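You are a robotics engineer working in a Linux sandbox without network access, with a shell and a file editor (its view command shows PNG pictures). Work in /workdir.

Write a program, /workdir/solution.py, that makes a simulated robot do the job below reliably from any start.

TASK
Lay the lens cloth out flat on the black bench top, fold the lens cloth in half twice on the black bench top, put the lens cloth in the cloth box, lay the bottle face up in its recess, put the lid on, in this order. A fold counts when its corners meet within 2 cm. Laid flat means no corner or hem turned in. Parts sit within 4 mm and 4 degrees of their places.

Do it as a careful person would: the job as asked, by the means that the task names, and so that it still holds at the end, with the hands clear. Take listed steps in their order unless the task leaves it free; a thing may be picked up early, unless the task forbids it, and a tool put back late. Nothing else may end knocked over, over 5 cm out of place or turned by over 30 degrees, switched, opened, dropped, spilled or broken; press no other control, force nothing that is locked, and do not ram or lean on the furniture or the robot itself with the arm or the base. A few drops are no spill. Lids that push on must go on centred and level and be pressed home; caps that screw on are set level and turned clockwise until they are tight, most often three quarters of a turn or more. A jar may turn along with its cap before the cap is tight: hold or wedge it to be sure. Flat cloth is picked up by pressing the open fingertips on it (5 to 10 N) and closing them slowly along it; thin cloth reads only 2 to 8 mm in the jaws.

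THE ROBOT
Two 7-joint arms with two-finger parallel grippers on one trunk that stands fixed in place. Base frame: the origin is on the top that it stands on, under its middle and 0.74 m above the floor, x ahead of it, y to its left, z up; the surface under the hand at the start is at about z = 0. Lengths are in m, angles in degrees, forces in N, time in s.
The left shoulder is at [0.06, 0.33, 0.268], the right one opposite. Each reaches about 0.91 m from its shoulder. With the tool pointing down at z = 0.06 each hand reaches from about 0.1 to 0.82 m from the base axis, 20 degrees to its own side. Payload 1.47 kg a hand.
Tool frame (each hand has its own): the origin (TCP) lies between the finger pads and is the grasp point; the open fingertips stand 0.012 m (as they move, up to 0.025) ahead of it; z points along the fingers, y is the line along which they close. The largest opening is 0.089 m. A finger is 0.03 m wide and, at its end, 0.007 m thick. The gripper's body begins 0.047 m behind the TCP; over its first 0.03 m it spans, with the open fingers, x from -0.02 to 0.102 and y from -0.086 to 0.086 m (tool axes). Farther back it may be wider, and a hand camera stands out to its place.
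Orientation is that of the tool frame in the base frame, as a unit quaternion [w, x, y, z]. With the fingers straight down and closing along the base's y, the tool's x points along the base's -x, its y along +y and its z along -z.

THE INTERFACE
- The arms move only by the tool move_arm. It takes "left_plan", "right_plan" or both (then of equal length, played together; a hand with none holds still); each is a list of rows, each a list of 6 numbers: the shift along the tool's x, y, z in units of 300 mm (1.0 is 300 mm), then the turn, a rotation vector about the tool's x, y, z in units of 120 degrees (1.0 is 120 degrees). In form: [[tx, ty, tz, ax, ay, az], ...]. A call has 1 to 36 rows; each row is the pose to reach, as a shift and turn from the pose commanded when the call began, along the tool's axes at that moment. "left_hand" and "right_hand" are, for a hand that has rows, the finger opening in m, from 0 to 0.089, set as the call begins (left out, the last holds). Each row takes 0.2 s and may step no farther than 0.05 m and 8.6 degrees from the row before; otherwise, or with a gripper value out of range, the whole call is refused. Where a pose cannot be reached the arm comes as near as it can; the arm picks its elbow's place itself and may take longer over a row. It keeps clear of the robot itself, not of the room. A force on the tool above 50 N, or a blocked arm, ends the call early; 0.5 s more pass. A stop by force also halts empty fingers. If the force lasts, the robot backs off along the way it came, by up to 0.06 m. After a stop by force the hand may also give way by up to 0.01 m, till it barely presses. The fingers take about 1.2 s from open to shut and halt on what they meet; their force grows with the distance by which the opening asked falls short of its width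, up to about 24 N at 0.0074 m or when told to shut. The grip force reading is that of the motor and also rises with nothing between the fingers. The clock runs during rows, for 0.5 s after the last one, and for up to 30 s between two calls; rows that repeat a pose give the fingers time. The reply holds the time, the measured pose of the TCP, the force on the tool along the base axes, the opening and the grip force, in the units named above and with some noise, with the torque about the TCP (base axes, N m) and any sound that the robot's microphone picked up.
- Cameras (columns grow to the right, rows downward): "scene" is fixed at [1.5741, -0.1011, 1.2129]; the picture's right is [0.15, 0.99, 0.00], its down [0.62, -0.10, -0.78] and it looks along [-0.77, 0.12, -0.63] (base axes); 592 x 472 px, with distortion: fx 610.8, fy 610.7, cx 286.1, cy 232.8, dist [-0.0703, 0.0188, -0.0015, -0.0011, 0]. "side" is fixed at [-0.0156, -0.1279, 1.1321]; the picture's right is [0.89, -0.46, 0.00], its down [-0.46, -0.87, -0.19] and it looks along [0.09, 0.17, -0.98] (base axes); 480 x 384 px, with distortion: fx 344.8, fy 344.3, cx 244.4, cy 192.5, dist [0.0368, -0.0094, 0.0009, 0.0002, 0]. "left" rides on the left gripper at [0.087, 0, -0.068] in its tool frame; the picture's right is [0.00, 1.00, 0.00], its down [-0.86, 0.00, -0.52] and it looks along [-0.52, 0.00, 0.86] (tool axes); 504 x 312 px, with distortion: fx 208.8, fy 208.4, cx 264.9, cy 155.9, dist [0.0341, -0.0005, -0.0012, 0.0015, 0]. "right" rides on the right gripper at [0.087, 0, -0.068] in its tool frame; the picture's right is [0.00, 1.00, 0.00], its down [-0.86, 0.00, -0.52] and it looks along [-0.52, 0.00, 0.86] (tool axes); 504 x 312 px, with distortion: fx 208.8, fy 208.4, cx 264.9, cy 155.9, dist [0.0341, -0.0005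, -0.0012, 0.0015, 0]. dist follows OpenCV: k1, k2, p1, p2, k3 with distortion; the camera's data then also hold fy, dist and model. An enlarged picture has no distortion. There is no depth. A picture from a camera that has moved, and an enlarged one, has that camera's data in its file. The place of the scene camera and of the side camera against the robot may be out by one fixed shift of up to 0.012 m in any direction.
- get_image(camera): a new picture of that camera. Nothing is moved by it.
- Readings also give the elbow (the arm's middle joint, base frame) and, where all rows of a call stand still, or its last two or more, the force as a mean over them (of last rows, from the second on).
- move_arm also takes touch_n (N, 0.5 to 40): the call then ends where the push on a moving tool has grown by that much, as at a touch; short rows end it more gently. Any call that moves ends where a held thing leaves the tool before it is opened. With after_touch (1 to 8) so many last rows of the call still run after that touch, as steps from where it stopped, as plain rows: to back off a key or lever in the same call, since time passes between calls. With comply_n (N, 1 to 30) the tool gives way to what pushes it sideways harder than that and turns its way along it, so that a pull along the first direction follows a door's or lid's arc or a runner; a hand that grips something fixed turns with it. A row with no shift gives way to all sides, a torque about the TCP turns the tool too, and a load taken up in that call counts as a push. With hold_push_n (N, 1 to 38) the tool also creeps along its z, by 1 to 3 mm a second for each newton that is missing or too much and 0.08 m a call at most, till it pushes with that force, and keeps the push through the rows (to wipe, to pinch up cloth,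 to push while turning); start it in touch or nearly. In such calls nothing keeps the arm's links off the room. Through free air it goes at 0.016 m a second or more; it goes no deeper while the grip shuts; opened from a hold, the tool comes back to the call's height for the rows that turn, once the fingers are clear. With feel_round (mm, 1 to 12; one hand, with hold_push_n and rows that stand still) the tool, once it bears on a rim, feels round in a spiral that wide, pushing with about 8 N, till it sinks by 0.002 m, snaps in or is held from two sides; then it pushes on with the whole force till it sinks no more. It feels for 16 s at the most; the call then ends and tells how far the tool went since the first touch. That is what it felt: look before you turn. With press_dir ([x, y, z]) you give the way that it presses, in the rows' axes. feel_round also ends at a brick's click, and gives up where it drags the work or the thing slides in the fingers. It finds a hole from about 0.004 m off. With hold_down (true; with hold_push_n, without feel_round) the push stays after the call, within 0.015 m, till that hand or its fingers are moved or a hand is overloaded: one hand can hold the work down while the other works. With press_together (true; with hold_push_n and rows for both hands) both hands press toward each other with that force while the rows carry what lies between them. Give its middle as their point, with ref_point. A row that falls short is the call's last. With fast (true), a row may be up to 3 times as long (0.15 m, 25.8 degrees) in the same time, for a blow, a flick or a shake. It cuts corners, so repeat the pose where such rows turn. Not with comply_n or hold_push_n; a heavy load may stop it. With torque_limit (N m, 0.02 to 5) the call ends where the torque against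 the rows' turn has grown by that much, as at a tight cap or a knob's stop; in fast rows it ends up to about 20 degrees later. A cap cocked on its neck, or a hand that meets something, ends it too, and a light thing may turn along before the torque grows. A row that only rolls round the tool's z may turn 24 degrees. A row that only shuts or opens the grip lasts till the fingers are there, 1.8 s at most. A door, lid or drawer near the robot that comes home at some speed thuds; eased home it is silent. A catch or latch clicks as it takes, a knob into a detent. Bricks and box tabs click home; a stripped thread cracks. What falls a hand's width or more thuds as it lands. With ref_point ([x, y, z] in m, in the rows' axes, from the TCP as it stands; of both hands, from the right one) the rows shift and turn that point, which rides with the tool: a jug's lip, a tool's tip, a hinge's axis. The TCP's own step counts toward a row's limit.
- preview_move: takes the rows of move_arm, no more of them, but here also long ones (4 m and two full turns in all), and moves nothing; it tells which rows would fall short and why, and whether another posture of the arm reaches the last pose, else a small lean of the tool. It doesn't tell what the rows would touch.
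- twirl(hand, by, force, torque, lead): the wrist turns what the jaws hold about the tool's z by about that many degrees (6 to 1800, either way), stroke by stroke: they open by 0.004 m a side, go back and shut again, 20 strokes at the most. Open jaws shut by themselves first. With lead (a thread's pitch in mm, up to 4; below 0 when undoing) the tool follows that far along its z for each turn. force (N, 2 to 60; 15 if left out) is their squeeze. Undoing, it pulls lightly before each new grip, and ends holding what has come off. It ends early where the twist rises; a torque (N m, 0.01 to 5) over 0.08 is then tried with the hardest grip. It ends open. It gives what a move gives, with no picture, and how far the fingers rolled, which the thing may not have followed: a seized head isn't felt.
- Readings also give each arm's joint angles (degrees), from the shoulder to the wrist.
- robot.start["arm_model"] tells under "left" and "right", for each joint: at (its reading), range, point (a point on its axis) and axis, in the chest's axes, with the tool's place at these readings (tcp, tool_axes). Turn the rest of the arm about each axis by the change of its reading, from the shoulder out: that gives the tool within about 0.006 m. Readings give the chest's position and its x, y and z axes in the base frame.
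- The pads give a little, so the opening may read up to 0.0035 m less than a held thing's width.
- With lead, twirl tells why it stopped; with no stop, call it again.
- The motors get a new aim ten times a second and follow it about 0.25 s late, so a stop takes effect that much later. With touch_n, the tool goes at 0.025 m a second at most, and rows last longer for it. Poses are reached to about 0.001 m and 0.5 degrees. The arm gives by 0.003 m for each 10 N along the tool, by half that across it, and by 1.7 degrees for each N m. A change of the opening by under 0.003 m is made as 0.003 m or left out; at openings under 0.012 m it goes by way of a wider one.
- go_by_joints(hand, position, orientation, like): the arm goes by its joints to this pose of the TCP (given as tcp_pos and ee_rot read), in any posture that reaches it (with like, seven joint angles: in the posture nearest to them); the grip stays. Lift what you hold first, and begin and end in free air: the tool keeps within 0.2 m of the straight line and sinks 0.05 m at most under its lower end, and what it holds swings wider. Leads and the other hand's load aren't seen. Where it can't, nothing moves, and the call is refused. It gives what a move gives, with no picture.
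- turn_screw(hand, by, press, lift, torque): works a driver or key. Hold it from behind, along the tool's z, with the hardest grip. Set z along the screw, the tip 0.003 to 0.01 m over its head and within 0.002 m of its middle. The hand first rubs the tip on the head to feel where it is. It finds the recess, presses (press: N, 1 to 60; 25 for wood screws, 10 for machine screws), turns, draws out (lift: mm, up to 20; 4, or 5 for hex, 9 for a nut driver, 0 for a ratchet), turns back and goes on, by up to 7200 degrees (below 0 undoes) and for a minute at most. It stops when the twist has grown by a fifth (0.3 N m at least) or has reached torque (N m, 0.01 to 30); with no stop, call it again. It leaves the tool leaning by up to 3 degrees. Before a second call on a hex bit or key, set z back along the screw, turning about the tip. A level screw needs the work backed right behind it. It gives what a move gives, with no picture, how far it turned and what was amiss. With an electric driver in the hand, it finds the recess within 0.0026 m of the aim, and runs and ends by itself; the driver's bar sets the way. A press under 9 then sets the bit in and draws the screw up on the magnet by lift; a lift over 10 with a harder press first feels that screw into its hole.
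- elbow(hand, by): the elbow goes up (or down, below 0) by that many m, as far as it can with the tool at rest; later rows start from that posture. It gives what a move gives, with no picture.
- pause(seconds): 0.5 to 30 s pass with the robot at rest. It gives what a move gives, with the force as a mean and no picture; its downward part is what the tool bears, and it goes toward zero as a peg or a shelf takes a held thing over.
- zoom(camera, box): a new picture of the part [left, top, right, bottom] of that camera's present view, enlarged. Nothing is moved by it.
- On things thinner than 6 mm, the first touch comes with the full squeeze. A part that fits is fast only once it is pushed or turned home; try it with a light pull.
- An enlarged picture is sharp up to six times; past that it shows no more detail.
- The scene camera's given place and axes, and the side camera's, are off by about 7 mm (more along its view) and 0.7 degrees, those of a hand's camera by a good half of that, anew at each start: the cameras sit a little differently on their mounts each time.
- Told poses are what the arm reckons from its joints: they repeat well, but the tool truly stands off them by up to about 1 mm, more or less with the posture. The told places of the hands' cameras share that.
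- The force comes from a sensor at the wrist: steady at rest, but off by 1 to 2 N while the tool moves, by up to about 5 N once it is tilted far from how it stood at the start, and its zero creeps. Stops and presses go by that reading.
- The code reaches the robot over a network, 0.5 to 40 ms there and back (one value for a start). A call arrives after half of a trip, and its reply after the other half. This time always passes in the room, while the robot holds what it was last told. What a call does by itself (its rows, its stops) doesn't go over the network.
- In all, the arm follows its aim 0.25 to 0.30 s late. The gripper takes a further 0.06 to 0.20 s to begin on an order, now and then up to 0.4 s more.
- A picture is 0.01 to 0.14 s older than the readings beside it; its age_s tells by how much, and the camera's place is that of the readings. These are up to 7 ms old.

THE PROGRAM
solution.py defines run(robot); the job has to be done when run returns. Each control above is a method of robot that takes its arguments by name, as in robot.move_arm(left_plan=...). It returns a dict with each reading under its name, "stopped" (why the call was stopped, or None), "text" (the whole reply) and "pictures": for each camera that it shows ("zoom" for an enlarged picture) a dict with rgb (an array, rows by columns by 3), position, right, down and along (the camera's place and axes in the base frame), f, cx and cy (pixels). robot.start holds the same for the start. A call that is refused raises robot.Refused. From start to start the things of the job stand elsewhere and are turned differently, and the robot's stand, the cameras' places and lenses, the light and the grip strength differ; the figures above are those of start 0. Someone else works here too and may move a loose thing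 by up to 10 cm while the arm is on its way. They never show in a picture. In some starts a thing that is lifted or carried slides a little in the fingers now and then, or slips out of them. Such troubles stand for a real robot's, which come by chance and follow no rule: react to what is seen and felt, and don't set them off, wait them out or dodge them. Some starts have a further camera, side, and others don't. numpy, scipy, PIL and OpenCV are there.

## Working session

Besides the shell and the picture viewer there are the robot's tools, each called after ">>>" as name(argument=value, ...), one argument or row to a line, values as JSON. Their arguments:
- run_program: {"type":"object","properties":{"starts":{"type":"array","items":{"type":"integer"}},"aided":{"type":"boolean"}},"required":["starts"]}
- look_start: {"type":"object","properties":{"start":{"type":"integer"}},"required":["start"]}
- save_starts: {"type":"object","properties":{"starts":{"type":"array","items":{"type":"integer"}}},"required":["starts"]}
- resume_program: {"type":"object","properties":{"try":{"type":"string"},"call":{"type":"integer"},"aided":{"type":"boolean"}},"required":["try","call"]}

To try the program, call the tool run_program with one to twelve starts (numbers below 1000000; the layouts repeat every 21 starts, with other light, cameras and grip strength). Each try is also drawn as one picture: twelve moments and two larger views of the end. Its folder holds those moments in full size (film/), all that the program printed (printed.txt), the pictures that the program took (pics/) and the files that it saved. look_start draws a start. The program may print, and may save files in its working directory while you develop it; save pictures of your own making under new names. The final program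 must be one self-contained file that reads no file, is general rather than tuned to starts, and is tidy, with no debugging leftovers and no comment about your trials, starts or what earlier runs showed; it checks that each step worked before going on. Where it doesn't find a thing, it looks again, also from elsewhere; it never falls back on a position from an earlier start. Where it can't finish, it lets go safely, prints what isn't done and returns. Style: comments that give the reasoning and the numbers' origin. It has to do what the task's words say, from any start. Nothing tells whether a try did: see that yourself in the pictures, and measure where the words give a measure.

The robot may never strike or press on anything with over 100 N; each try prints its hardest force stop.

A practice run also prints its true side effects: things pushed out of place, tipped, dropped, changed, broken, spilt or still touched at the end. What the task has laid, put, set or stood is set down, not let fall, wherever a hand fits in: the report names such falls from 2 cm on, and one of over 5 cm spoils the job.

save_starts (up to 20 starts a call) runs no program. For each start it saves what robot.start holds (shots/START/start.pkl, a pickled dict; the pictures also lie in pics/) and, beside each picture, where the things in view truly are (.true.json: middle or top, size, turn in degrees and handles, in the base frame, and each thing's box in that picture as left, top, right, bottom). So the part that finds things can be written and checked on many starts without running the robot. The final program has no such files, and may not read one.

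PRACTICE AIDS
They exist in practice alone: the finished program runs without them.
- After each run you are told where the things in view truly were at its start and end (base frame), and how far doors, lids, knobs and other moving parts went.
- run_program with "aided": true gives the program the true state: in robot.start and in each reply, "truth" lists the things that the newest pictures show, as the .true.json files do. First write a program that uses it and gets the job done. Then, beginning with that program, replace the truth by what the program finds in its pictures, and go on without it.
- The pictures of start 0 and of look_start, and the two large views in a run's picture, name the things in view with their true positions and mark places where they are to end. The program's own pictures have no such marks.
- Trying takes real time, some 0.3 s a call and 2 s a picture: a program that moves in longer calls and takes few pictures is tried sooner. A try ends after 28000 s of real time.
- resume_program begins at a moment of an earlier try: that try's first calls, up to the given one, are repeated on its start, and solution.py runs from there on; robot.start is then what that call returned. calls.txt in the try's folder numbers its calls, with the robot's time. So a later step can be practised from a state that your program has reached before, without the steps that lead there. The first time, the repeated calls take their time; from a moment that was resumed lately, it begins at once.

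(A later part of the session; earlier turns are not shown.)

```bash
cd /workdir && diff bak/src_064/60_job.py src/60_job.py; sed -n 270,285p src/60_job.py; cat dev/devlog.py
```

```text
8a9,10
> # A pinch leaves a crease. One at the very tip makes that curl, whereas a larger flap sinks flat by its weight.
> DEEP_BITES = ((0.047, 0.04), (0.047, 0.06))
84a87,88
>                         if outline.share < 0.08:  # half of what the tightest heap covers
>                             raise Trouble("that yellow patch is too small")
176c180
<         if xy[0] > BENCH_FRONT or self.arms.arm[other(hand)].radius(xy) < 0.17:
---
>         if xy[0] > BENCH_FRONT or self.arms.arm[other(hand)].radius(xy) < COLUMN_BERTH:
202,203d205
<         if self.fetch(outline):
<             return "left"
217,219c219,221
<     def drape(self, hand):
<         """Lets the cloth hang from the hand and trails it down on the bench, so that what hung lowest,
<         which is a corner, becomes its tail."""
---
>     def drape(self, hand, top=0.47):
>         """Lets the cloth hang from the hand at that height and trails it down on the bench, so that
>         what hung lowest, which is a corner, becomes its tail."""
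221c223,224
<         way = [pose((0.37, y + side * out), z) for out, z in ((-0.14, 0.47), (0.08, 0.32), (0.24, 0.17), (0.34, 0.095))]
---
>         way = [pose((0.37, y + side * (out - 1.3 * (0.47 - top))), z) for out, z in ((0.08, 0.32), (0.24, 0.17), (0.34, 0.095))]
>         way.insert(0, pose((0.37, y - side * 0.14), top))
236c239,240
<         hand = self.first_hold(outline, other(keeper))
---
>         fetched = self.fetch(outline)
>         hand = "left" if fetched else self.first_hold(outline, other(keeper))
238c242
<             self.drape(hand)
---
>             self.drape(hand, 0.35 if fetched and not trails else 0.47)  # still folded, it hangs less low
295a300,302
>         # Deep bites need a corner that lies plain, and the bench's edge to stroke their flaps out.
>         bites = {h: DEEP_BITES if way == 1 and abs(tip.angle - 90) < 20 else BITES for h, tip in corners.items()}
>         inset = {h: (bites[h][0][0] - BITES[0][0]) / np.sqrt(2) for h in HANDS}
299c306
<             inward = self.take(hand, corners[hand]).inward
---
>             inward = self.take(hand, corners[hand], bites[hand]).inward
304,306c311,315
<             # close to the shoulders the wrists lean forward, side by side
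<             lean = np.clip((0.06 - ahead) * 700 * z, 0, 42)
<             return {h: pose((x + ahead, y + half * SIDE[h]), z, yaws[h], (lean, 0)) for h in HANDS}
---
>             # Close to the shoulders the wrists lean forward, side by side. A hand that has bitten
>             # deeper keeps lower while the cloth hangs, and farther back once it lies.
>             lean, hanging = np.clip((0.06 - ahead) * 700 * z, 0, 42), np.clip((z - 0.06) / 0.24, 0, 1)
>             return {h: pose((x + ahead - inset[h] * (1 - hanging), y + (half - inset[h]) * SIDE[h]),
>                             z - inset[h] * hanging, yaws[h], (lean, 0)) for h in HANDS}
311a321
>         half = 0.115 + min(inset.values()) / 2
313c323
<         halfway = {h: (raised(arms.at(h), 0.09) + pair(0.12, 0.04, 0.2)[h]) / 2 for h in HANDS}
---
>         halfway = {h: (raised(arms.at(h), 0.09) + pair(half, 0.04, 0.2)[h]) / 2 for h in HANDS}
315,317c325,327
<         arms.move({h: [raised(arms.at(h), 0.09), np.r_[middle + 0.13 * towards(askew / 2 + 90 * SIDE[h]), halfway[h][2:]],
<                        pair(0.12, 0.04, 0.2)[h], pair(0.115)[h]] for h in HANDS})
<         half = self.stretch(pair, 0.115, 0.155)
---
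>         arms.move({h: [raised(arms.at(h), 0.09), np.r_[middle + (0.13 - inset[h]) * towards(askew / 2 + 90 * SIDE[h]), halfway[h][2:]],
>                        pair(half, 0.04, 0.2)[h], pair(half)[h]] for h in HANDS})
>         half = self.stretch(pair, half, 0.155)
320c330,331
<             # 45 degrees, so the cloth is laid without sliding; then they draw it taut and let its corners drop.
---
>             # 45 degrees, so the cloth is laid without sliding; then they draw it taut and let its corners
>             # drop beyond the edge, provided that enough of it trails behind to keep it on the bench.
322c333,337
<             go((-0.15, 0.305), (0.10, 0.05), (0.125, 0.036), (0.125 + OUT, 0.03), step=0.035)
---
>             go((-0.15, 0.305), (0.095, 0.058), step=0.035)
>             if arms.rehearsing or any(Outline(self.eyes.snap(h)).points[:, 0].min() < x - 0.1 for h in HANDS):
>                 go((0.115 + OUT, 0.052), (0.125 + OUT, 0.03), step=0.035)
>             else:
>                 go((0.11, 0.034))
362c377
<     def knead(self, hand, corner, inward):
---
>     def knead(self, hand, corner, inward, depth):
364c379
<         outer finger strokes the tip down and pins it, and the fingers raise a ridge behind it and smooth that out."""
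---
>         outer finger strokes the tip down and pins it, and the fingers raise a ridge at that depth and smooth it out."""
366c381
<         q = self.upright(hand, corner + 0.026 * towards(inward), inward)
---
>         q = self.upright(hand, corner + depth * towards(inward), inward)
383a399,400
>             column = arms.arm[other(hand)]
>             back = shifted(back, max(COLUMN_BERTH + 0.02 - column.radius(back), 0) * towards(column.heading(back)))
431,432c448,449
<         """Looks closely at each corner, and mends the first that needs it and has not been tried thrice. Returns
<         None if it has touched one, else the corners' flaws (1 is as much as a fold can bear)."""
---
>         """Looks closely at each corner, and mends the first that needs it, though not more than twice by the same
>         means. Returns None if it has touched one, else the corners' flaws (1 is as much as a fold can bear)."""
441,444c458,462
<             if flaws[-1] > 0.82 and tries[which] < 3:
<                 tries[which] += 1
<                 curled = height > 0.0098 or short > 0.02
<                 mend = (self.knead, corner, inward) if curled else (self.tease, tip, short - 0.001)
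---
>             curled = height > 0.0065 or short > 0.02
>             tries[which, curled] += flaws[-1] > 0.82
>             if flaws[-1] > 0.82 and tries[which, curled] <= 2:
>                 depth = 0.026 if (short > 0.02) == (tries[which, curled] == 2) else 0.033  # a large flap is creased farther in
>                 mend = (self.knead, corner, inward, depth) if curled else (self.tease, tip, short - 0.001)
484c502,504
<             flaws = [0 if sure is not None and dist(tip.xy, sure) < 0.05 else abs(tip.angle - 90) + 10 for tip in tips]
---
>             known = [sure is not None and dist(tip.xy, sure) < 0.05 for tip in tips]
>             flaws = [0 if certain else abs(tip.angle - 90) + 10 for tip, certain in zip(tips, known)]
>             tips = [tip._replace(angle=45) if certain else tip for tip, certain in zip(tips, known)]  # it lies doubled
        arms.move({h: [pair(half, ahead, z)[h] for ahead, z in ((0.25, 0.29), (0.19, 0.24), (0.02, 0.07), (0, 0.04))] for h in HANDS})
        self.let_go(*HANDS)
        return arms.at(hand)[:2]

    def hems(self, tips, flaws, nearly_flat):
        """The hems to lift the cloth by, the best first, each as ({hand: corner}, (way, quarter turns)). The cloth keeps the
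        same face up, or the pinched corners would be left turned over: so it is laid towards the robot
        (way -1) or away from it (way 1) as it lies beyond the hem or before it. The corners that end at
        the front pass over the bench's edge, which cures most flaws."""
        choices = []
        for (i, left), (k, right) in permutations(enumerate(tips), 2):
            ahead = wrap(bearing(left.xy - right.xy) - 90)
            corners = {"left": left, "right": right}
            if not (0.25 - 0.03 * nearly_flat < dist(left.xy, right.xy) < 0.335 and abs(ahead) < 115
                    and all(self.pinchable(h, tip.xy + 0.02 * towards(tip.inward)) for h, tip in corners.items())):
                continue
# ---- development only
import time, pickle, builtins
np.set_printoptions(precision=3, suppress=True, linewidth=200)
_log=open('log.txt','w',buffering=1)
def log(*a): builtins.print(*a,file=_log)
CAP=1e9
class Spy:
    def __init__(s,robot):
        s._r=robot; s.start=dict(robot.start); s.Refused=robot.Refused; s.t0=time.time(); s.n=0; s.truth={}; s.k=0; s.t=0
        if 'arm_model' not in s.start:
            s.start['arm_model']=ARM_MODEL
        s._truth(s.start)
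    def _truth(s,r):
        for t in r.get('truth') or []:
            if 'centre' in t: s.truth[t['name']]=t
    def __getattr__(s,name):
        def call(**kw):
            if s.t>CAP: raise SystemError('cap')
            r=getattr(s._r,name)(**kw); s.n+=1; s._truth(r); s.t=r.get('time',s.t)
            hs=[h for h in HANDS if h+'_plan' in kw or kw.get('hand')==h]
            log('[#%d %.0fs real %.0f] %s'%(s.n,s.t,time.time()-s.t0,name),{k:(len(v) if k.endswith('plan') else v) for k,v in kw.items() if k not in('position','orientation','like','hand')})
            if name!='preview_move':
              for h in hs:
                w,x,y,z=r[h+'_ee_rot']
                log('    ',h,pose_of(r[h+'_tcp_pos'],Rot.from_quat([x,y,z,w])),'F',r[h+'_force'],'w',r[h+'_gripper_width'],r[h+'_grip_force'],'j',[int(x) for x in r[h+'_joint angles']])
            extra=[l for l in r['text'].split('\n') if not l.startswith(('time:','left_','right_','chest','left joints allow','right joints allow','stops so far','hardest press'))]
            if extra and hs: log('   !!',extra)
            if name=='zoom': s.keep(kw['camera'],r['pictures']['zoom'])
            return r
        return call
    def cloth(s):
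        t=s.truth.get('lens cloth')
        if t: log('   cloth',t['own_corners'],t['lies_open'],'top',t['top_z'])
        return t
    def keep(s,name,pic,marks=(),z=0.):
        t=s.cloth(); im=pic['rgb'].copy()
        if t:
            for i,u in enumerate(project(pic,t['own_corners'])):
                if np.abs(u).max()<3000:
                    cv2.putText(im,str(i),(int(u[0])+3,int(u[1])),0,0.6,(255,0,0),2); cv2.circle(im,(int(u[0]),int(u[1])),2,(255,0,0),-1)
        for m in marks:
            u=project(pic,[m[0],m[1],z]); cv2.circle(im,(int(u[0]),int(u[1])),5,(0,0,255),2)
        s.k=s.n
        cv2.imwrite('s%03d_%s.png'%(s.k,name),im[:,:,::-1])
        pickle.dump((pic,dict(s.truth)),open('s%03d_%s.pkl'%(s.k,name),'wb'))
ARM_MODEL= {'left': {'at': [69.17, -42.2, -40.83, 129.87, -26.18, 85.11, -141.07], 'range': [[-175.0, 175.0], [-116.0, 118.0], [-175.0, 175.0], [-3.0, 181.0], [-175.0, 175.0], [-95.0, 178.0], [-175.0, 175.0]], 'point': [[0.06, 0.33, 0.0], [0.06, 0.33, 0.0], [-0.01, 0.514, 0.2171], [0.0326, 0.4987, 0.2438], [0.3241, 0.3071, 0.284], [0.3241, 0.3071, 0.284], [0.3833, 0.2593, 0.1871]], 'axis': [[0.0, 0.0, -1.0], [0.9347, 0.3555, 0.0], [0.2388, -0.6278, -0.7408], [0.535, 0.7217, -0.4392], [-0.7751, 0.6262, 0.0848], [0.6285, 0.7778, 0.0004], [-0.0006, -0.0001, 1.0]], 'slides': [False, False, False, False, False, False, False], 'tcp': [0.3833, 0.2593, 0.0373], 'tool_axes': [[-1.0, 0.0002, -0.0006], [0.0002, 1.0, 0.0001], [0.0006, 0.0001, -1.0]]}, 'right': {'at': [50.14, -17.7, -12.27, 114.66, -3.75, 82.61, -141.08], 'range': [[-175.0, 175.0], [-116.0, 118.0], [-175.0, 175.0], [-3.0, 181.0], [-175.0, 175.0], [-95.0, 178.0], [-175.0, 175.0]], 'point': [[0.06, -0.33, 0.0], [0.06, -0.33, 0.0], [0.0029, -0.3984, 0.2792], [0.0428, -0.368, 0.2948], [0.318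, -0.1524, 0.3278], [0.318, -0.1524, 0.3278], [0.3772, -0.1046, 0.2308]], 'axis': [[0.0, 0.0, 1.0], [-0.7676, 0.641, 0.0], [-0.1948, -0.2333, 0.9527], [-0.6202, 0.7817, 0.0646], [0.7718, 0.6229, -0.1276], [-0.6281, 0.7781, -0.0003], [0.001, 0.0004, -1.0]], 'slides': [False, False, False, False, False, False, False], 'tcp': [0.3774, -0.1045, 0.081], 'tool_axes': [[-1.0, 0.0002, -0.001], [0.0002, 1.0, 0.0004], [0.001, 0.0004, -1.0]]}}

def project(pic,X):
    d=(np.asarray(X,float)-pic['position'])@np.array([pic['right'],pic['down'],pic['along']]).T
    z=np.maximum(d[...,2],1e-6)
    return np.stack([pic['cx']+pic['f']*d[...,0]/z,pic['cy']+pic['f']*d[...,1]/z],-1)
def run(robot):
    try: main(Spy(robot))
    except Exception as e:
        import traceback; log(traceback.format_exc()); builtins.print('EXC',repr(e)[:100])
def print(*a):
    log('PRINT',*a)
    if not str(a[0]).startswith(('corner','share','trail','diagonal','clamp','end','high','fold ','stowed','seated')) and a[0]!='fold': builtins.print(*a,end=' | ')
def save(J): pickle.dump((J.eyes.error,J.eyes.cast,(J.things[BOX],J.things[LID],J.things[BOTTLE],J.place)),open('err.pkl','wb'))
def resume(r):
    J=Folder(r); e,c,t=STATE
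    J.eyes.error={k:np.array(v) for k,v in e.items()}; J.eyes.cast={k:np.array(v) for k,v in c.items()}
    J.things[BOX],J.things[LID],J.things[BOTTLE],J.place=[np.array(x) for x in t]; save(J)
    return J
def watch(J,names):
    r=J.arms.robot
    for n in names:
        def w(n=n,f=getattr(J,n)):
            def g(*a,**k):
                if not J.arms.rehearsing: log('BEGIN',n,r.n); builtins.print('%s#%d'%(n,r.n),end=' ')
                return f(*a,**k)
            return g
        setattr(J,n,w())
    f0=J.see_cloth
    def see(*a,**k):
        o=f0(*a,**k); t=r.truth.get('lens cloth')
        if t: log('STATE',r.n,t['lies_open'])
        return o
    J.see_cloth=see
def TC(r): return np.array(r.truth['lens cloth']['own_corners'])
def side(r,p,rad=0.14,tag=None):
    pic=r.start['pictures']['scene'] if 'scene' in r.start['pictures'] else r.get_image(camera='scene')['pictures']['scene']
    u=project(pic,p); d=pic['f']*rad/dist(pic['position'],p)
    r.zoom(camera='scene',box=[int(u[0]-d),int(u[1]-d),int(u[0]+d),int(u[1]+d)])
def stack(r,tag):
    c=TC(r); print(tag,'#%d'%r.n,(c*1000).round().astype(int).tolist(),'top',r.truth['lens cloth']['top_z'])
```

```bash
cd /workdir && for s in 84 80; do echo == $s; grep -v "^ *\[" runs/065_start$s/log.txt | tail -45 | cut -c1-260; done; cat runs/065_start84/printed.txt | tail -30 | cut -c1-200
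```

```text
== 84
     left [  0.211   0.003   0.16  -64.934  -0.061  -0.097] F [0.4, 0.1, -0.5] w 0.0889 0.2 j [63, -15, 2, 145, 0, 50, 0]
     left [  0.142   0.065   0.342 -68.656  -6.137   6.275] F [0.4, 0.2, -0.9] w 0.0889 0.1 j [70, -46, 3, 138, -1, 80, 4]
   cloth [[0.418, 0.551, 0.006], [0.415, 0.56, 0.005], [0.418, 0.556, 0.012], [0.415, 0.555, 0.008]] 0.26 top 0.03
PRINT left hand: the bottle is not to be seen
     left [ 0.42   0.45   0.26  -0.344  0.115 -0.   ] F [0.3, 0.1, -0.6] w 0.0889 0.0 j [-15, -18, -2, 130, 0, 68, -17]
Traceback (most recent call last):
  File "solution.py", line 1987, in run
    try: main(Spy(robot))
         ~~~~^^^^^^^^^^^^
  File "solution.py", line 2036, in main
    J.pack_cloth(); J.pack_bottle(); J.close_box(); J.recover()
                    ~~~~~~~~~~~~~^^
  File "solution.py", line 2005, in g
    return f(*a,**k)
  File "solution.py", line 1915, in pack_bottle
    self.porter.install(BOTTLE, self.place)
    ~~~~~~~~~~~~~~~~~~~^^^^^^^^^^^^^^^^^^^^
  File "solution.py", line 1134, in install
    self.shift(thing, spots, lambda frame: any(dist(frame[:2], spot[:2]) < 0.02 and abs(wrap(frame[2] - spot[2], 180)) < 10
    ~~~~~~~~~~^^^^^^^^^^^^^^^^^^^^^^^^^^^^^^^^^^^^^^^^^^^^^^^^^^^^^^^^^^^^^^^^^^^^^^^^^^^^^^^^^^^^^^^^^^^^^^^^^^^^^^^^^^^^^
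  File "solution.py", line 1109, in shift
    seen = self.locate(thing, self._nearer_hand(thing))
  File "solution.py", line 950, in locate
    seen = self.eyes.find(searcher, thing, guess, lift)
  File "solution.py", line 812, in find
    seen = thing.spot(self.look(hand, guess[:2], thing.close_up + lift, 0.55 * thing.length + 0.06, *yaws), lift)
                      ~~~~~~~~~^^^^^^^^^^^^^^^^^^^^^^^^^^^^^^^^^^^^^^^^^^^^^^^^^^^^^^^^^^^^^^^^^^^^^^^^^^^
  File "solution.py", line 794, in look
    approach(higher)
    ~~~~~~~~^^^^^^^^
  File "solution.py", line 789, in approach
    arms.hop(hand, q)
    ~~~~~~~~^^^^^^^^^
  File "solution.py", line 454, in hop
    objection = self._by_joints(hand, way + [q], stops[1:])
  File "solution.py", line 469, in _by_joints
    self.now = self.robot.go_by_joints(hand=hand, position=list(q[:3]), orientation=[w, x, y, z], like=list(joints))
               ~~~~~~~~~~~~~~~~~~~~~~~^^^^^^^^^^^^^^^^^^^^^^^^^^^^^^^^^^^^^^^^^^^^^^^^^^^^^^^^^^^^^^^^^^^^^^^^^^^^^^
  File "solution.py", line 1952, in call
    if s.t>CAP: raise SystemError('cap')
                ^^^^^^^^^^^^^^^^^^^^^^^^
SystemError: cap

== 80
     left [ 0.42   0.45   0.26  -0.115  0.114 -0.115] F [-0.6, -0.3, 0.3] w 0.0888 0.0 j [-16, -18, -2, 130, 0, 68, -17]
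     right [ 0.442 -0.349  0.283 -2.635 -0.109  0.232] F [-0.2, 0.0, -0.3] w 0.0888 0.1 j [-2, -18, 0, 126, 0, 71, 0]
   cloth [[0.428, 0.553, 0.005], [0.425, 0.547, 0.007], [0.432, 0.548, 0.008], [0.424, 0.551, 0.012]] 0.26 top 0.022
     right [ 0.387 -0.346  0.12  -0.115 -0.    -0.   ] F [-0.1, 0.0, -0.1] w 0.0888 0.0 j [-2, -17, 0, 154, 0, 43, -2]
     right [ 0.386 -0.347  0.086 -0.115 -0.    -0.   ] F [-0.5, 0.0, -0.3] w 0.0639 0.2 j [-2, -12, 0, 156, 0, 35, -2]
     right [ 0.388 -0.346  0.041  0.344 -0.    -0.   ] F [-0.1, -0.2, 0.0] w 0.0639 0.1 j [-2, -3, 0, 158, 0, 25, -3]
     right [ 0.387 -0.346  0.04   0.344 -0.     0.115] F [-0.5, -0.2, 0.1] w 0.0336 23.1 j [-2, -3, 0, 158, 0, 25, -2]
     right [ 0.349 -0.02   0.087 -0.229 -0.    -0.   ] F [-0.3, -0.1, -2.2] w 0.0336 22.7 j [19, 5, 27, 137, -4, 38, 50]
     right [ 0.347 -0.02   0.061  0.229 -0.    -0.   ] F [-0.5, 0.2, -1.8] w 0.0336 22.7 j [20, 9, 26, 138, -7, 33, 52]
     right [ 0.348 -0.02   0.04   0.229 -0.    -0.   ] F [-0.4, 0.0, -1.9] w 0.0336 22.9 j [20, 12, 25, 138, -10, 30, 54]
   !! ["stopped in row 1 (right hand): the force on the tool changed by as much as was asked; the commanded pose now lies on the row's line, as far along as the tool got"]
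     right [ 0.348 -0.021  0.04   0.229 -0.    -0.   ] F [-0.4, -0.1, 0.0] w 0.0456 0.0 j [20, 12, 25, 138, -10, 30, 54]
     right [ 0.347 -0.021  0.06   0.229 -0.    -0.   ] F [-0.6, -0.2, 0.1] w 0.0456 0.0 j [19, 9, 26, 138, -7, 33, 52]
     right [ 0.348 -0.021  0.136  0.229 -0.114 -0.115] F [0.1, 0.1, -0.2] w 0.0456 0.0 j [18, -1, 28, 135, 1, 46, 45]
     right [  0.324  -0.042   0.26   47.219 -12.001 -11.9  ] F [-0.5, 0.0, -0.3] w 0.0456 0.1 j [46, -29, 1, 144, 0, 47, 0]
     right [  0.324  -0.042   0.26   47.219 -12.001 -11.9  ] F [-0.3, 0.1, -0.2] w 0.0888 0.0 j [45, -29, 1, 144, 0, 47, 0]
   cloth [[0.428, 0.553, 0.005], [0.425, 0.547, 0.007], [0.432, 0.548, 0.008], [0.424, 0.551, 0.012]] 0.26 top 0.022
     right [ 0.42  -0.45   0.26  -0.115  0.229 -0.229] F [-0.4, -0.2, -0.2] w 0.0888 0.1 j [-15, -18, -2, 130, 0, 68, -17]
     left [ 0.352  0.509  0.282 31.214 -0.11  -0.031] F [-0.4, 0.1, -0.2] w 0.0888 0.1 j [-32, -26, 0, 133, 0, 73, 0]
   cloth [[0.428, 0.553, 0.005], [0.425, 0.547, 0.007], [0.432, 0.548, 0.008], [0.424, 0.551, 0.012]] 0.26 top 0.022
     left [  0.322  -0.      0.26  -50.643 -12.041  11.932] F [-0.5, -0.2, 0.0] w 0.0888 0.0 j [49, -22, 2, 139, -1, 46, 2]
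   cloth [[0.428, 0.553, 0.005], [0.425, 0.547, 0.007], [0.432, 0.548, 0.008], [0.424, 0.551, 0.012]] 0.26 top 0.022
PRINT high -0.006
     left [ 0.347 -0.021  0.12  89.676 -0.243 -0.08 ] F [-0.8, -0.2, -0.4] w 0.0888 0.0 j [44, 5, 6, 129, -1, 44, 141]
     left [ 0.347 -0.021  0.086 89.676  0.163  0.162] F [-0.6, -0.7, -0.2] w 0.0639 0.1 j [44, 9, 6, 131, -1, 39, 141]
     left [ 0.347 -0.021  0.04  90.162  0.162  0.162] F [-0.3, -0.4, -0.1] w 0.0636 0.2 j [44, 15, 6, 132, -2, 32, 142]
     left [ 0.347 -0.022  0.041 90.162 -0.162 -0.   ] F [-0.2, 0.1, -0.1] w 0.0339 23.2 j [44, 15, 5, 132, -3, 32, 143]
     left [ 0.382  0.009  0.115 95.915  0.247 -0.068] F [-0.8, -0.4, -2.2] w 0.0339 22.6 j [41, 6, 3, 129, 0, 44, 141]
     left [ 0.306  0.481  0.116 90.405 -0.243  0.08 ] F [0.1, 0.0, -2.0] w 0.0339 22.7 j [3, -32, -38, 160, -25, 48, 78]
     left [ 0.306  0.481  0.116 89.919 -0.    -0.   ] F [-0.4, -0.1, -2.2] w 0.0339 22.7 j [-21, -26, -11, 161, -7, 44, 63]
   !! ['left hand out of reach, approached as far as the arm can: row 1']
     left [ 0.307  0.48   0.104 90.    -0.162 -0.   ] F [-0.7, 0.1, -1.9] w 0.0339 22.7 j [-21, -24, -11, 162, -7, 41, 63]
     left [ 0.306  0.48   0.083 90.405 -0.162 -0.001] F [-0.5, -0.1, -2.1] w 0.0336 22.5 j [-21, -20, -11, 164, -6, 36, 63]
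   !! ["stopped in row 1 (left hand): the force on the tool changed by as much as was asked; the commanded pose now lies on the row's line, as far along as the tool got"]
PRINT high 0.0002
     left [ 0.308  0.482  0.083 90.405 -0.323 -0.163] F [-0.7, -2.4, 12.5] w 0.0336 22.5 j [-21, -20, -11, 163, -6, 35, 63]
     left [ 0.308  0.482  0.083 90.405 -0.323 -0.163] F [-0.7, -0.2, 0.0] w 0.0537 0.0 j [-21, -20, -11, 163, -6, 35, 63]
     left [ 0.306  0.481  0.096 90.405 -0.081  0.081] F [-0.7, -0.2, 0.4] w 0.0537 0.0 j [-21, -23, -11, 163, -6, 39, 63]
     left [ 0.307  0.481  0.136 90.405  0.807  0.813] F [-0.3, 0.1, 0.1] w 0.0537 0.1 j [-21, -28, -10, 159, -6, 50, 63]
     left [  0.275   0.524   0.297 -58.404 -12.03   17.954] F [-0.8, -0.2, -0.3] w 0.0537 0.1 j [-29, -35, -21, 136, 8, 82, -107]
     left [  0.275   0.524   0.297 -58.506 -11.951  18.056] F [-0.6, -0.2, -0.4] w 0.0888 0.1 j [-29, -35, -21, 136, 8, 82, -107]
   cloth [[0.431, 0.555, 0.005], [0.427, 0.549, 0.007], [0.434, 0.55, 0.008], [0.427, 0.553, 0.012]] 0.26 top 0.022
PRINT seated [0.003 0.002 0.063] -0.0008079097867894972
     left [ 0.42   0.45   0.26   0.229 -0.     0.229] F [-0.6, -0.1, 0.0] w 0.0888 0.1 j [-16, -18, -1, 130, 0, 68, -17]
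PRINT DONE 549 934.2
moving the lid: the lid is not in the fingers | unfurl#61 unfurl#124 way 1 0 | spread#227 draw#263 tend#274 knead#278 tend#289 first_fold#297 TRUE miss 0.011 | second_fold#318 TRUE miss 0.011 | stow#3
```

```bash
cd /workdir && awk '/BEGIN pack_bottle/{f=1} f' runs/065_start84/log.txt | grep -v "cloth \[" | head -90 | cut -c1-230
```

```text
BEGIN pack_bottle 382
[#383 667s real 2454] go_by_joints {}
     left [ 0.42   0.45   0.26   0.     0.115 -0.229] F [0.1, -0.2, -0.2] w 0.0889 0.1 j [-16, -18, -2, 130, 0, 68, -17]
[#384 669s real 2458] go_by_joints {}
     right [ 0.355 -0.124  0.16  34.913 -0.109 -0.034] F [-0.1, 0.3, 0.2] w 0.0796 0.1 j [33, -16, 1, 145, 0, 50, 0]
[#385 671s real 2462] go_by_joints {}
     right [  0.052  -0.17    0.152  31.843 -18.061  -0.008] F [0.2, 0.7, 0.6] w 0.0796 0.1 j [95, -68, 21, 174, 2, 76, 70]
[#386 673s real 2464] move_arm {'right_plan': 1, 'right_hand': 0.089}
     right [  0.052  -0.17    0.152  31.843 -17.952   0.023] F [0.1, 0.9, 0.4] w 0.0884 0.1 j [95, -68, 21, 174, 2, 76, 70]
[#387 673s real 2464] zoom {'camera': 'right', 'box': [188, 47, 340, 198]}
[#388 678s real 2471] go_by_joints {}
     right [   0.097   -0.172    0.12  -141.805   14.883   14.052] F [0.0, 0.4, 0.2] w 0.0884 0.1 j [90, -44, -26, 168, -8, 71, -140]
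[#389 680s real 2473] move_arm {'right_plan': 5, 'right_hand': 0.064}
     right [   0.097   -0.172    0.081 -141.442   13.996   11.237] F [0.2, 0.0, 0.2] w 0.0637 0.1 j [89, -41, -28, 173, -10, 60, -142]
[#390 683s real 2477] move_arm {'right_plan': 2, 'touch_n': 6}
     right [   0.097   -0.172    0.036 -141.956   14.038   11.167] F [0.4, 0.2, 0.3] w 0.0637 0.0 j [91, -28, -32, 176, -10, 45, -145]
[#391 684s real 2480] move_arm {'right_plan': 1, 'right_hand': 0.0}
     right [   0.097   -0.172    0.036 -141.956   14.038   11.167] F [0.4, 0.1, 0.4] w 0.0341 27.1 j [91, -28, -32, 176, -10, 45, -145]
[#392 687s real 2484] move_arm {'right_plan': 10}
     right [   0.174   -0.215    0.081 -173.666   23.075    7.291] F [0.3, 0.0, -0.5] w 0.0341 27.0 j [70, -34, -39, 168, -13, 63, -137]
[#393 688s real 2486] elbow {'by': 0.1}
     right [   0.175   -0.215    0.081 -173.549   23.059    7.429] F [0.5, 0.0, -0.5] w 0.0341 26.7 j [53, -29, -20, 168, -2, 62, -147]
   !! ['right hand out of reach, approached as far as the arm can: row 1']
[#394 693s real 2495] move_arm {'right_plan': 22}
     right [  0.349  -0.001   0.081  89.262  -0.034 -17.979] F [0.4, 0.1, -0.7] w 0.0341 26.9 j [61, 3, -14, 144, 35, 22, -73]
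[#395 694s real 2497] move_arm {'right_plan': 2}
     right [  0.348  -0.      0.056  89.918  -0.094 -18.139] F [0.3, 0.4, -0.5] w 0.0341 27.2 j [60, 7, -12, 144, 43, 19, -81]
[#396 696s real 2500] move_arm {'right_plan': 1, 'touch_n': 5}
     right [  0.347   0.      0.036  89.918  -0.013 -18.059] F [0.3, 0.3, 0.5] w 0.0341 27.5 j [59, 11, -9, 143, 50, 17, -87]
   !! ["stopped in row 1 (right hand): the force on the tool changed by as much as was asked; the commanded pose now lies on the row's line, as far along as the tool got"]
[#397 697s real 2501] move_arm {'right_plan': 1, 'right_hand': 0.046}
     right [  0.347   0.      0.036  89.918  -0.013 -18.219] F [0.4, 0.2, 0.1] w 0.046 0.0 j [59, 11, -9, 143, 50, 17, -87]
[#398 698s real 2502] move_arm {'right_plan': 1}
     right [  0.347  -0.001   0.055  89.918  -0.094 -18.139] F [0.2, 0.2, 0.1] w 0.046 0.1 j [60, 7, -11, 144, 43, 19, -81]
[#399 699s real 2504] move_arm {'right_plan': 2}
     right [  0.347  -0.      0.136  89.754  -0.039 -18.059] F [0.3, 0.0, 0.1] w 0.046 0.1 j [59, -5, -14, 143, 22, 30, -62]
[#400 701s real 2506] go_by_joints {}
     right [  0.318  -0.03    0.149  48.725 -11.84  -12.053] F [0.4, 0.4, 0.1] w 0.046 0.1 j [47, -17, 2, 154, -1, 25, 2]
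[#401 702s real 2508] move_arm {'right_plan': 1, 'right_hand': 0.089}
     right [  0.318  -0.029   0.149  48.725 -11.84  -12.053] F [0.3, 0.3, 0.2] w 0.0889 0.1 j [47, -17, 2, 154, -1, 25, 2]
[#402 702s real 2509] zoom {'camera': 'right', 'box': [188, 46, 342, 199]}
[#403 705s real 2513] go_by_joints {}
     right [ 0.42  -0.45   0.26   0.229 -0.229  0.114] F [0.2, 0.3, 0.1] w 0.0889 0.1 j [-15, -18, -2, 130, 0, 67, -17]
[#404 707s real 2516] go_by_joints {}
     left [ 0.351  0.508  0.282 31.435  0.048  0.252] F [0.2, -0.6, -0.1] w 0.0889 0.2 j [-32, -26, 0, 133, 0, 73, 0]
[#405 707s real 2517] zoom {'camera': 'left', 'box': [144, 2, 384, 241]}
[#406 710s real 2522] go_by_joints {}
     left [  0.318   0.032   0.15  -48.878 -11.989  12.272] F [0.1, -0.7, -0.2] w 0.0889 0.0 j [47, -17, 2, 155, -1, 25, 1]
[#407 710s real 2522] zoom {'camera': 'left', 'box': [188, 46, 341, 199]}
PRINT high -0.006
[#408 713s real 2526] go_by_joints {}
     left [  0.347   0.003   0.12  -90.163   0.094   9.002] F [0.3, -0.7, -0.1] w 0.0889 0.0 j [53, 0, -7, 139, 10, 35, -51]
[#409 714s real 2528] move_arm {'left_plan': 5, 'left_hand': 0.064}
     left [  0.347   0.003   0.082 -90.163   0.094   9.002] F [0.4, -0.7, -0.2] w 0.064 0.0 j [53, 4, -6, 141, 13, 28, -54]
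[#410 717s real 2532] move_arm {'left_plan': 2, 'touch_n': 6}
     left [  0.347   0.001   0.035 -90.163   0.094   9.002] F [0.1, -0.7, -0.2] w 0.064 0.2 j [52, 11, -3, 141, 19, 21, -59]
[#411 718s real 2535] move_arm {'left_plan': 1, 'left_hand': 0.0}
     left [  0.347   0.001   0.035 -90.163   0.094   9.002] F [0.2, -0.6, 0.1] w 0.0341 27.3 j [52, 11, -3, 141, 19, 21, -59]
[#412 721s real 2540] move_arm {'left_plan': 5}
     left [  0.368   0.022   0.13  -86.341  -0.855   8.981] F [0.3, -0.6, -0.7] w 0.0341 26.5 j [50, -2, -7, 139, 9, 36, -50]
[#413 726s real 2549] move_arm {'left_plan': 19}
     left [  0.206   0.481   0.132 -90.252  16.21   25.466] F [0.3, -0.7, -0.7] w 0.0341 26.6 j [5, -29, -54, 150, -14, 78, -122]
[#414 727s real 2550] elbow {'by': 0.1}
     left [  0.205   0.48    0.132 -90.252  16.207  25.625] F [0.3, -0.9, -0.7] w 0.0341 27.0 j [-9, -21, -39, 150, -7, 76, -130]
   !! ['left hand out of reach, approached as far as the arm can: row 1']
[#415 731s real 2556] move_arm {'left_plan': 3, 'touch_n': 5}
     left [  0.206   0.48    0.061 -90.252  16.207  25.625] F [0.4, -0.6, -0.7] w 0.0341 26.5 j [-6, -8, -44, 154, -1, 61, -138]
   !! ["stopped in row 3 (left hand): the force on the tool changed by as much as was asked; the commanded pose now lies on the row's line, as far along as the tool got"]
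[#416 732s real 2558] move_arm {'left_plan': 1, 'left_hand': 0.041}
     left [  0.206   0.48    0.061 -90.252  16.207  25.625] F [0.9, -0.7, -0.1] w 0.0411 0.3 j [-6, -8, -44, 154, -1, 61, -138]
[#417 733s real 2559] move_arm {'left_plan': 1}
     left [  0.205   0.481   0.081 -90.252  16.048  25.47 ] F [0.5, -0.6, -0.3] w 0.0411 0.1 j [-7, -12, -43, 153, -4, 65, -135]
[#418 734s real 2560] move_arm {'left_plan': 2}
     left [  0.206   0.481   0.136 -90.168  15.939  25.386] F [0.4, -0.7, -0.1] w 0.0411 0.0 j [-9, -22, -39, 150, -7, 77, -130]
PRINT placing the bottle: the left arm has no room that way
[#419 735s real 2562] go_by_joints {}
     left [  0.176   0.526   0.149 -43.993 -11.881  17.975] F [0.5, -1.2, -0.4] w 0.0411 0.0 j [-48, -36, -25, 160, 3, 66, -113]
[#420 737s real 2563] move_arm {'left_plan': 1, 'left_hand': 0.089}
     left [  0.176   0.526   0.149 -43.993 -11.837  18.081] F [0.1, -1.0, -0.4] w 0.0889 0.0 j [-48, -36, -25, 160, 3, 66, -113]
[#421 737s real 2564] zoom {'camera': 'left', 'box': [188, 47, 340, 198]}
[#422 738s real 2567] go_by_joints {}
     left [  0.208   0.474   0.12  -91.718   6.312  14.454] F [0.4, -0.7, -0.1] w 0.0889 0.1 j [-28, -34, -21, 163, -7, 64, -132]
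[#423 740s real 2569] move_arm {'left_plan': 6, 'left_hand': 0.041}
     left [  0.209   0.474   0.088 -91.059   2.214  11.182] F [0.2, -0.7, -0.4] w 0.0408 0.1 j [-29, -35, -22, 170, -8, 52, -133]
[#424 743s real 2573] move_arm {'left_plan': 2, 'touch_n': 6}
     left [  0.207   0.476   0.042 -91.383   0.028   9.009] F [0.3, -0.8, -1.0] w 0.0408 0.1 j [-29, -26, -26, 175, -10, 36, -135]
[#425 744s real 2576] move_arm {'left_plan': 1, 'left_hand': 0.0}
     left [  0.207   0.475   0.042 -91.3     0.101   8.921] F [-0.9, -1.2, 0.0] w 0.0341 27.3 j [-29, -26, -26, 175, -10, 36, -135]
[#426 746s real 2581] move_arm {'left_plan': 23}
     left [  0.217   0.451   0.131 -91.4    11.698  17.371] F [0.3, -0.9, 0.0] w 0.0 16.5 j [-23, -31, -19, 159, -4, 70, -128]
```

```bash
cd /workdir && awk '/BEGIN pack_bottle/{f=1} f' runs/065_start80/log.txt | grep -v "cloth \[" | grep -B14 -A3 "no room" | cut -c1-230 | head -70
```

```text
[#416 717s real 2636] move_arm {'left_plan': 19}
     left [  0.207   0.48    0.13  -90.     15.898  25.568] F [-0.4, -0.6, -0.5] w 0.0339 22.9 j [5, -28, -54, 150, -14, 77, -122]
[#417 718s real 2638] elbow {'by': 0.1}
     left [  0.206   0.48    0.13  -90.     16.06   25.565] F [-0.6, 0.1, -0.6] w 0.0339 22.9 j [-9, -21, -40, 150, -7, 76, -130]
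   !! ['left hand out of reach, approached as far as the arm can: row 1']
[#418 722s real 2646] move_arm {'left_plan': 3, 'touch_n': 5}
     left [  0.207   0.48    0.061 -90.     15.898  25.568] F [-0.3, -0.5, -1.2] w 0.0339 22.4 j [-5, -8, -44, 154, -1, 61, -137]
   !! ["stopped in row 3 (left hand): the force on the tool changed by as much as was asked; the commanded pose now lies on the row's line, as far along as the tool got"]
[#419 723s real 2649] move_arm {'left_plan': 1, 'left_hand': 0.041}
     left [  0.207   0.48    0.061 -90.     15.898  25.568] F [0.1, -0.5, -0.7] w 0.0411 0.3 j [-5, -8, -44, 154, -1, 61, -137]
[#420 724s real 2650] move_arm {'left_plan': 1}
     left [  0.207   0.48    0.082 -89.832  15.864  25.433] F [-0.3, 0.0, -0.3] w 0.0411 0.1 j [-7, -13, -43, 153, -4, 65, -134]
[#421 725s real 2652] move_arm {'left_plan': 2}
     left [  0.207   0.481   0.135 -90.     15.819  25.491] F [-0.3, 0.3, -0.1] w 0.0411 0.1 j [-9, -22, -40, 150, -7, 77, -129]
PRINT placing the bottle: the left arm has no room that way
[#422 726s real 2655] go_by_joints {}
     left [  0.177   0.526   0.15  -44.405 -11.992  18.22 ] F [-1.2, 0.3, -0.2] w 0.0411 0.0 j [-48, -36, -25, 159, 3, 66, -114]
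[#423 728s real 2658] move_arm {'left_plan': 1, 'left_hand': 0.089}
--
[#447 769s real 2714] move_arm {'left_plan': 19}
     left [  0.205   0.479   0.129 -89.664  15.744  25.537] F [-0.4, -0.1, -1.0] w 0.0339 22.8 j [4, -28, -53, 150, -13, 77, -123]
[#448 770s real 2715] elbow {'by': 0.1}
     left [  0.205   0.479   0.129 -89.748  15.936  25.54 ] F [-0.7, 0.0, -0.7] w 0.0339 22.7 j [-10, -21, -39, 151, -6, 75, -130]
   !! ['left hand out of reach, approached as far as the arm can: row 1']
[#449 773s real 2720] move_arm {'left_plan': 3, 'touch_n': 5}
     left [  0.205   0.479   0.062 -89.664  15.661  25.617] F [-0.4, -0.3, -0.8] w 0.0339 22.7 j [-7, -8, -43, 155, -1, 61, -137]
   !! ["stopped in row 3 (left hand): the force on the tool changed by as much as was asked; the commanded pose now lies on the row's line, as far along as the tool got"]
[#450 774s real 2721] move_arm {'left_plan': 1, 'left_hand': 0.041}
     left [  0.205   0.479   0.062 -89.748  15.853  25.621] F [-0.3, -0.3, -0.3] w 0.0411 0.6 j [-7, -8, -43, 155, -1, 61, -137]
[#451 775s real 2723] move_arm {'left_plan': 1}
     left [  0.205   0.479   0.082 -89.664  15.744  25.537] F [-0.6, -0.2, -0.1] w 0.0411 0.1 j [-8, -13, -42, 154, -4, 65, -134]
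[#452 776s real 2724] move_arm {'left_plan': 2}
     left [  0.206   0.479   0.135 -89.664  15.744  25.537] F [-0.2, -0.3, -0.2] w 0.0411 0.1 j [-10, -22, -38, 150, -6, 77, -129]
PRINT placing the bottle: the left arm has no room that way
[#453 778s real 2726] go_by_joints {}
     left [  0.176   0.525   0.149 -44.253 -12.159  18.13 ] F [-0.1, -0.3, -0.1] w 0.0411 0.0 j [-48, -36, -26, 160, 2, 66, -114]
[#454 779s real 2728] move_arm {'left_plan': 1, 'left_hand': 0.089}
```

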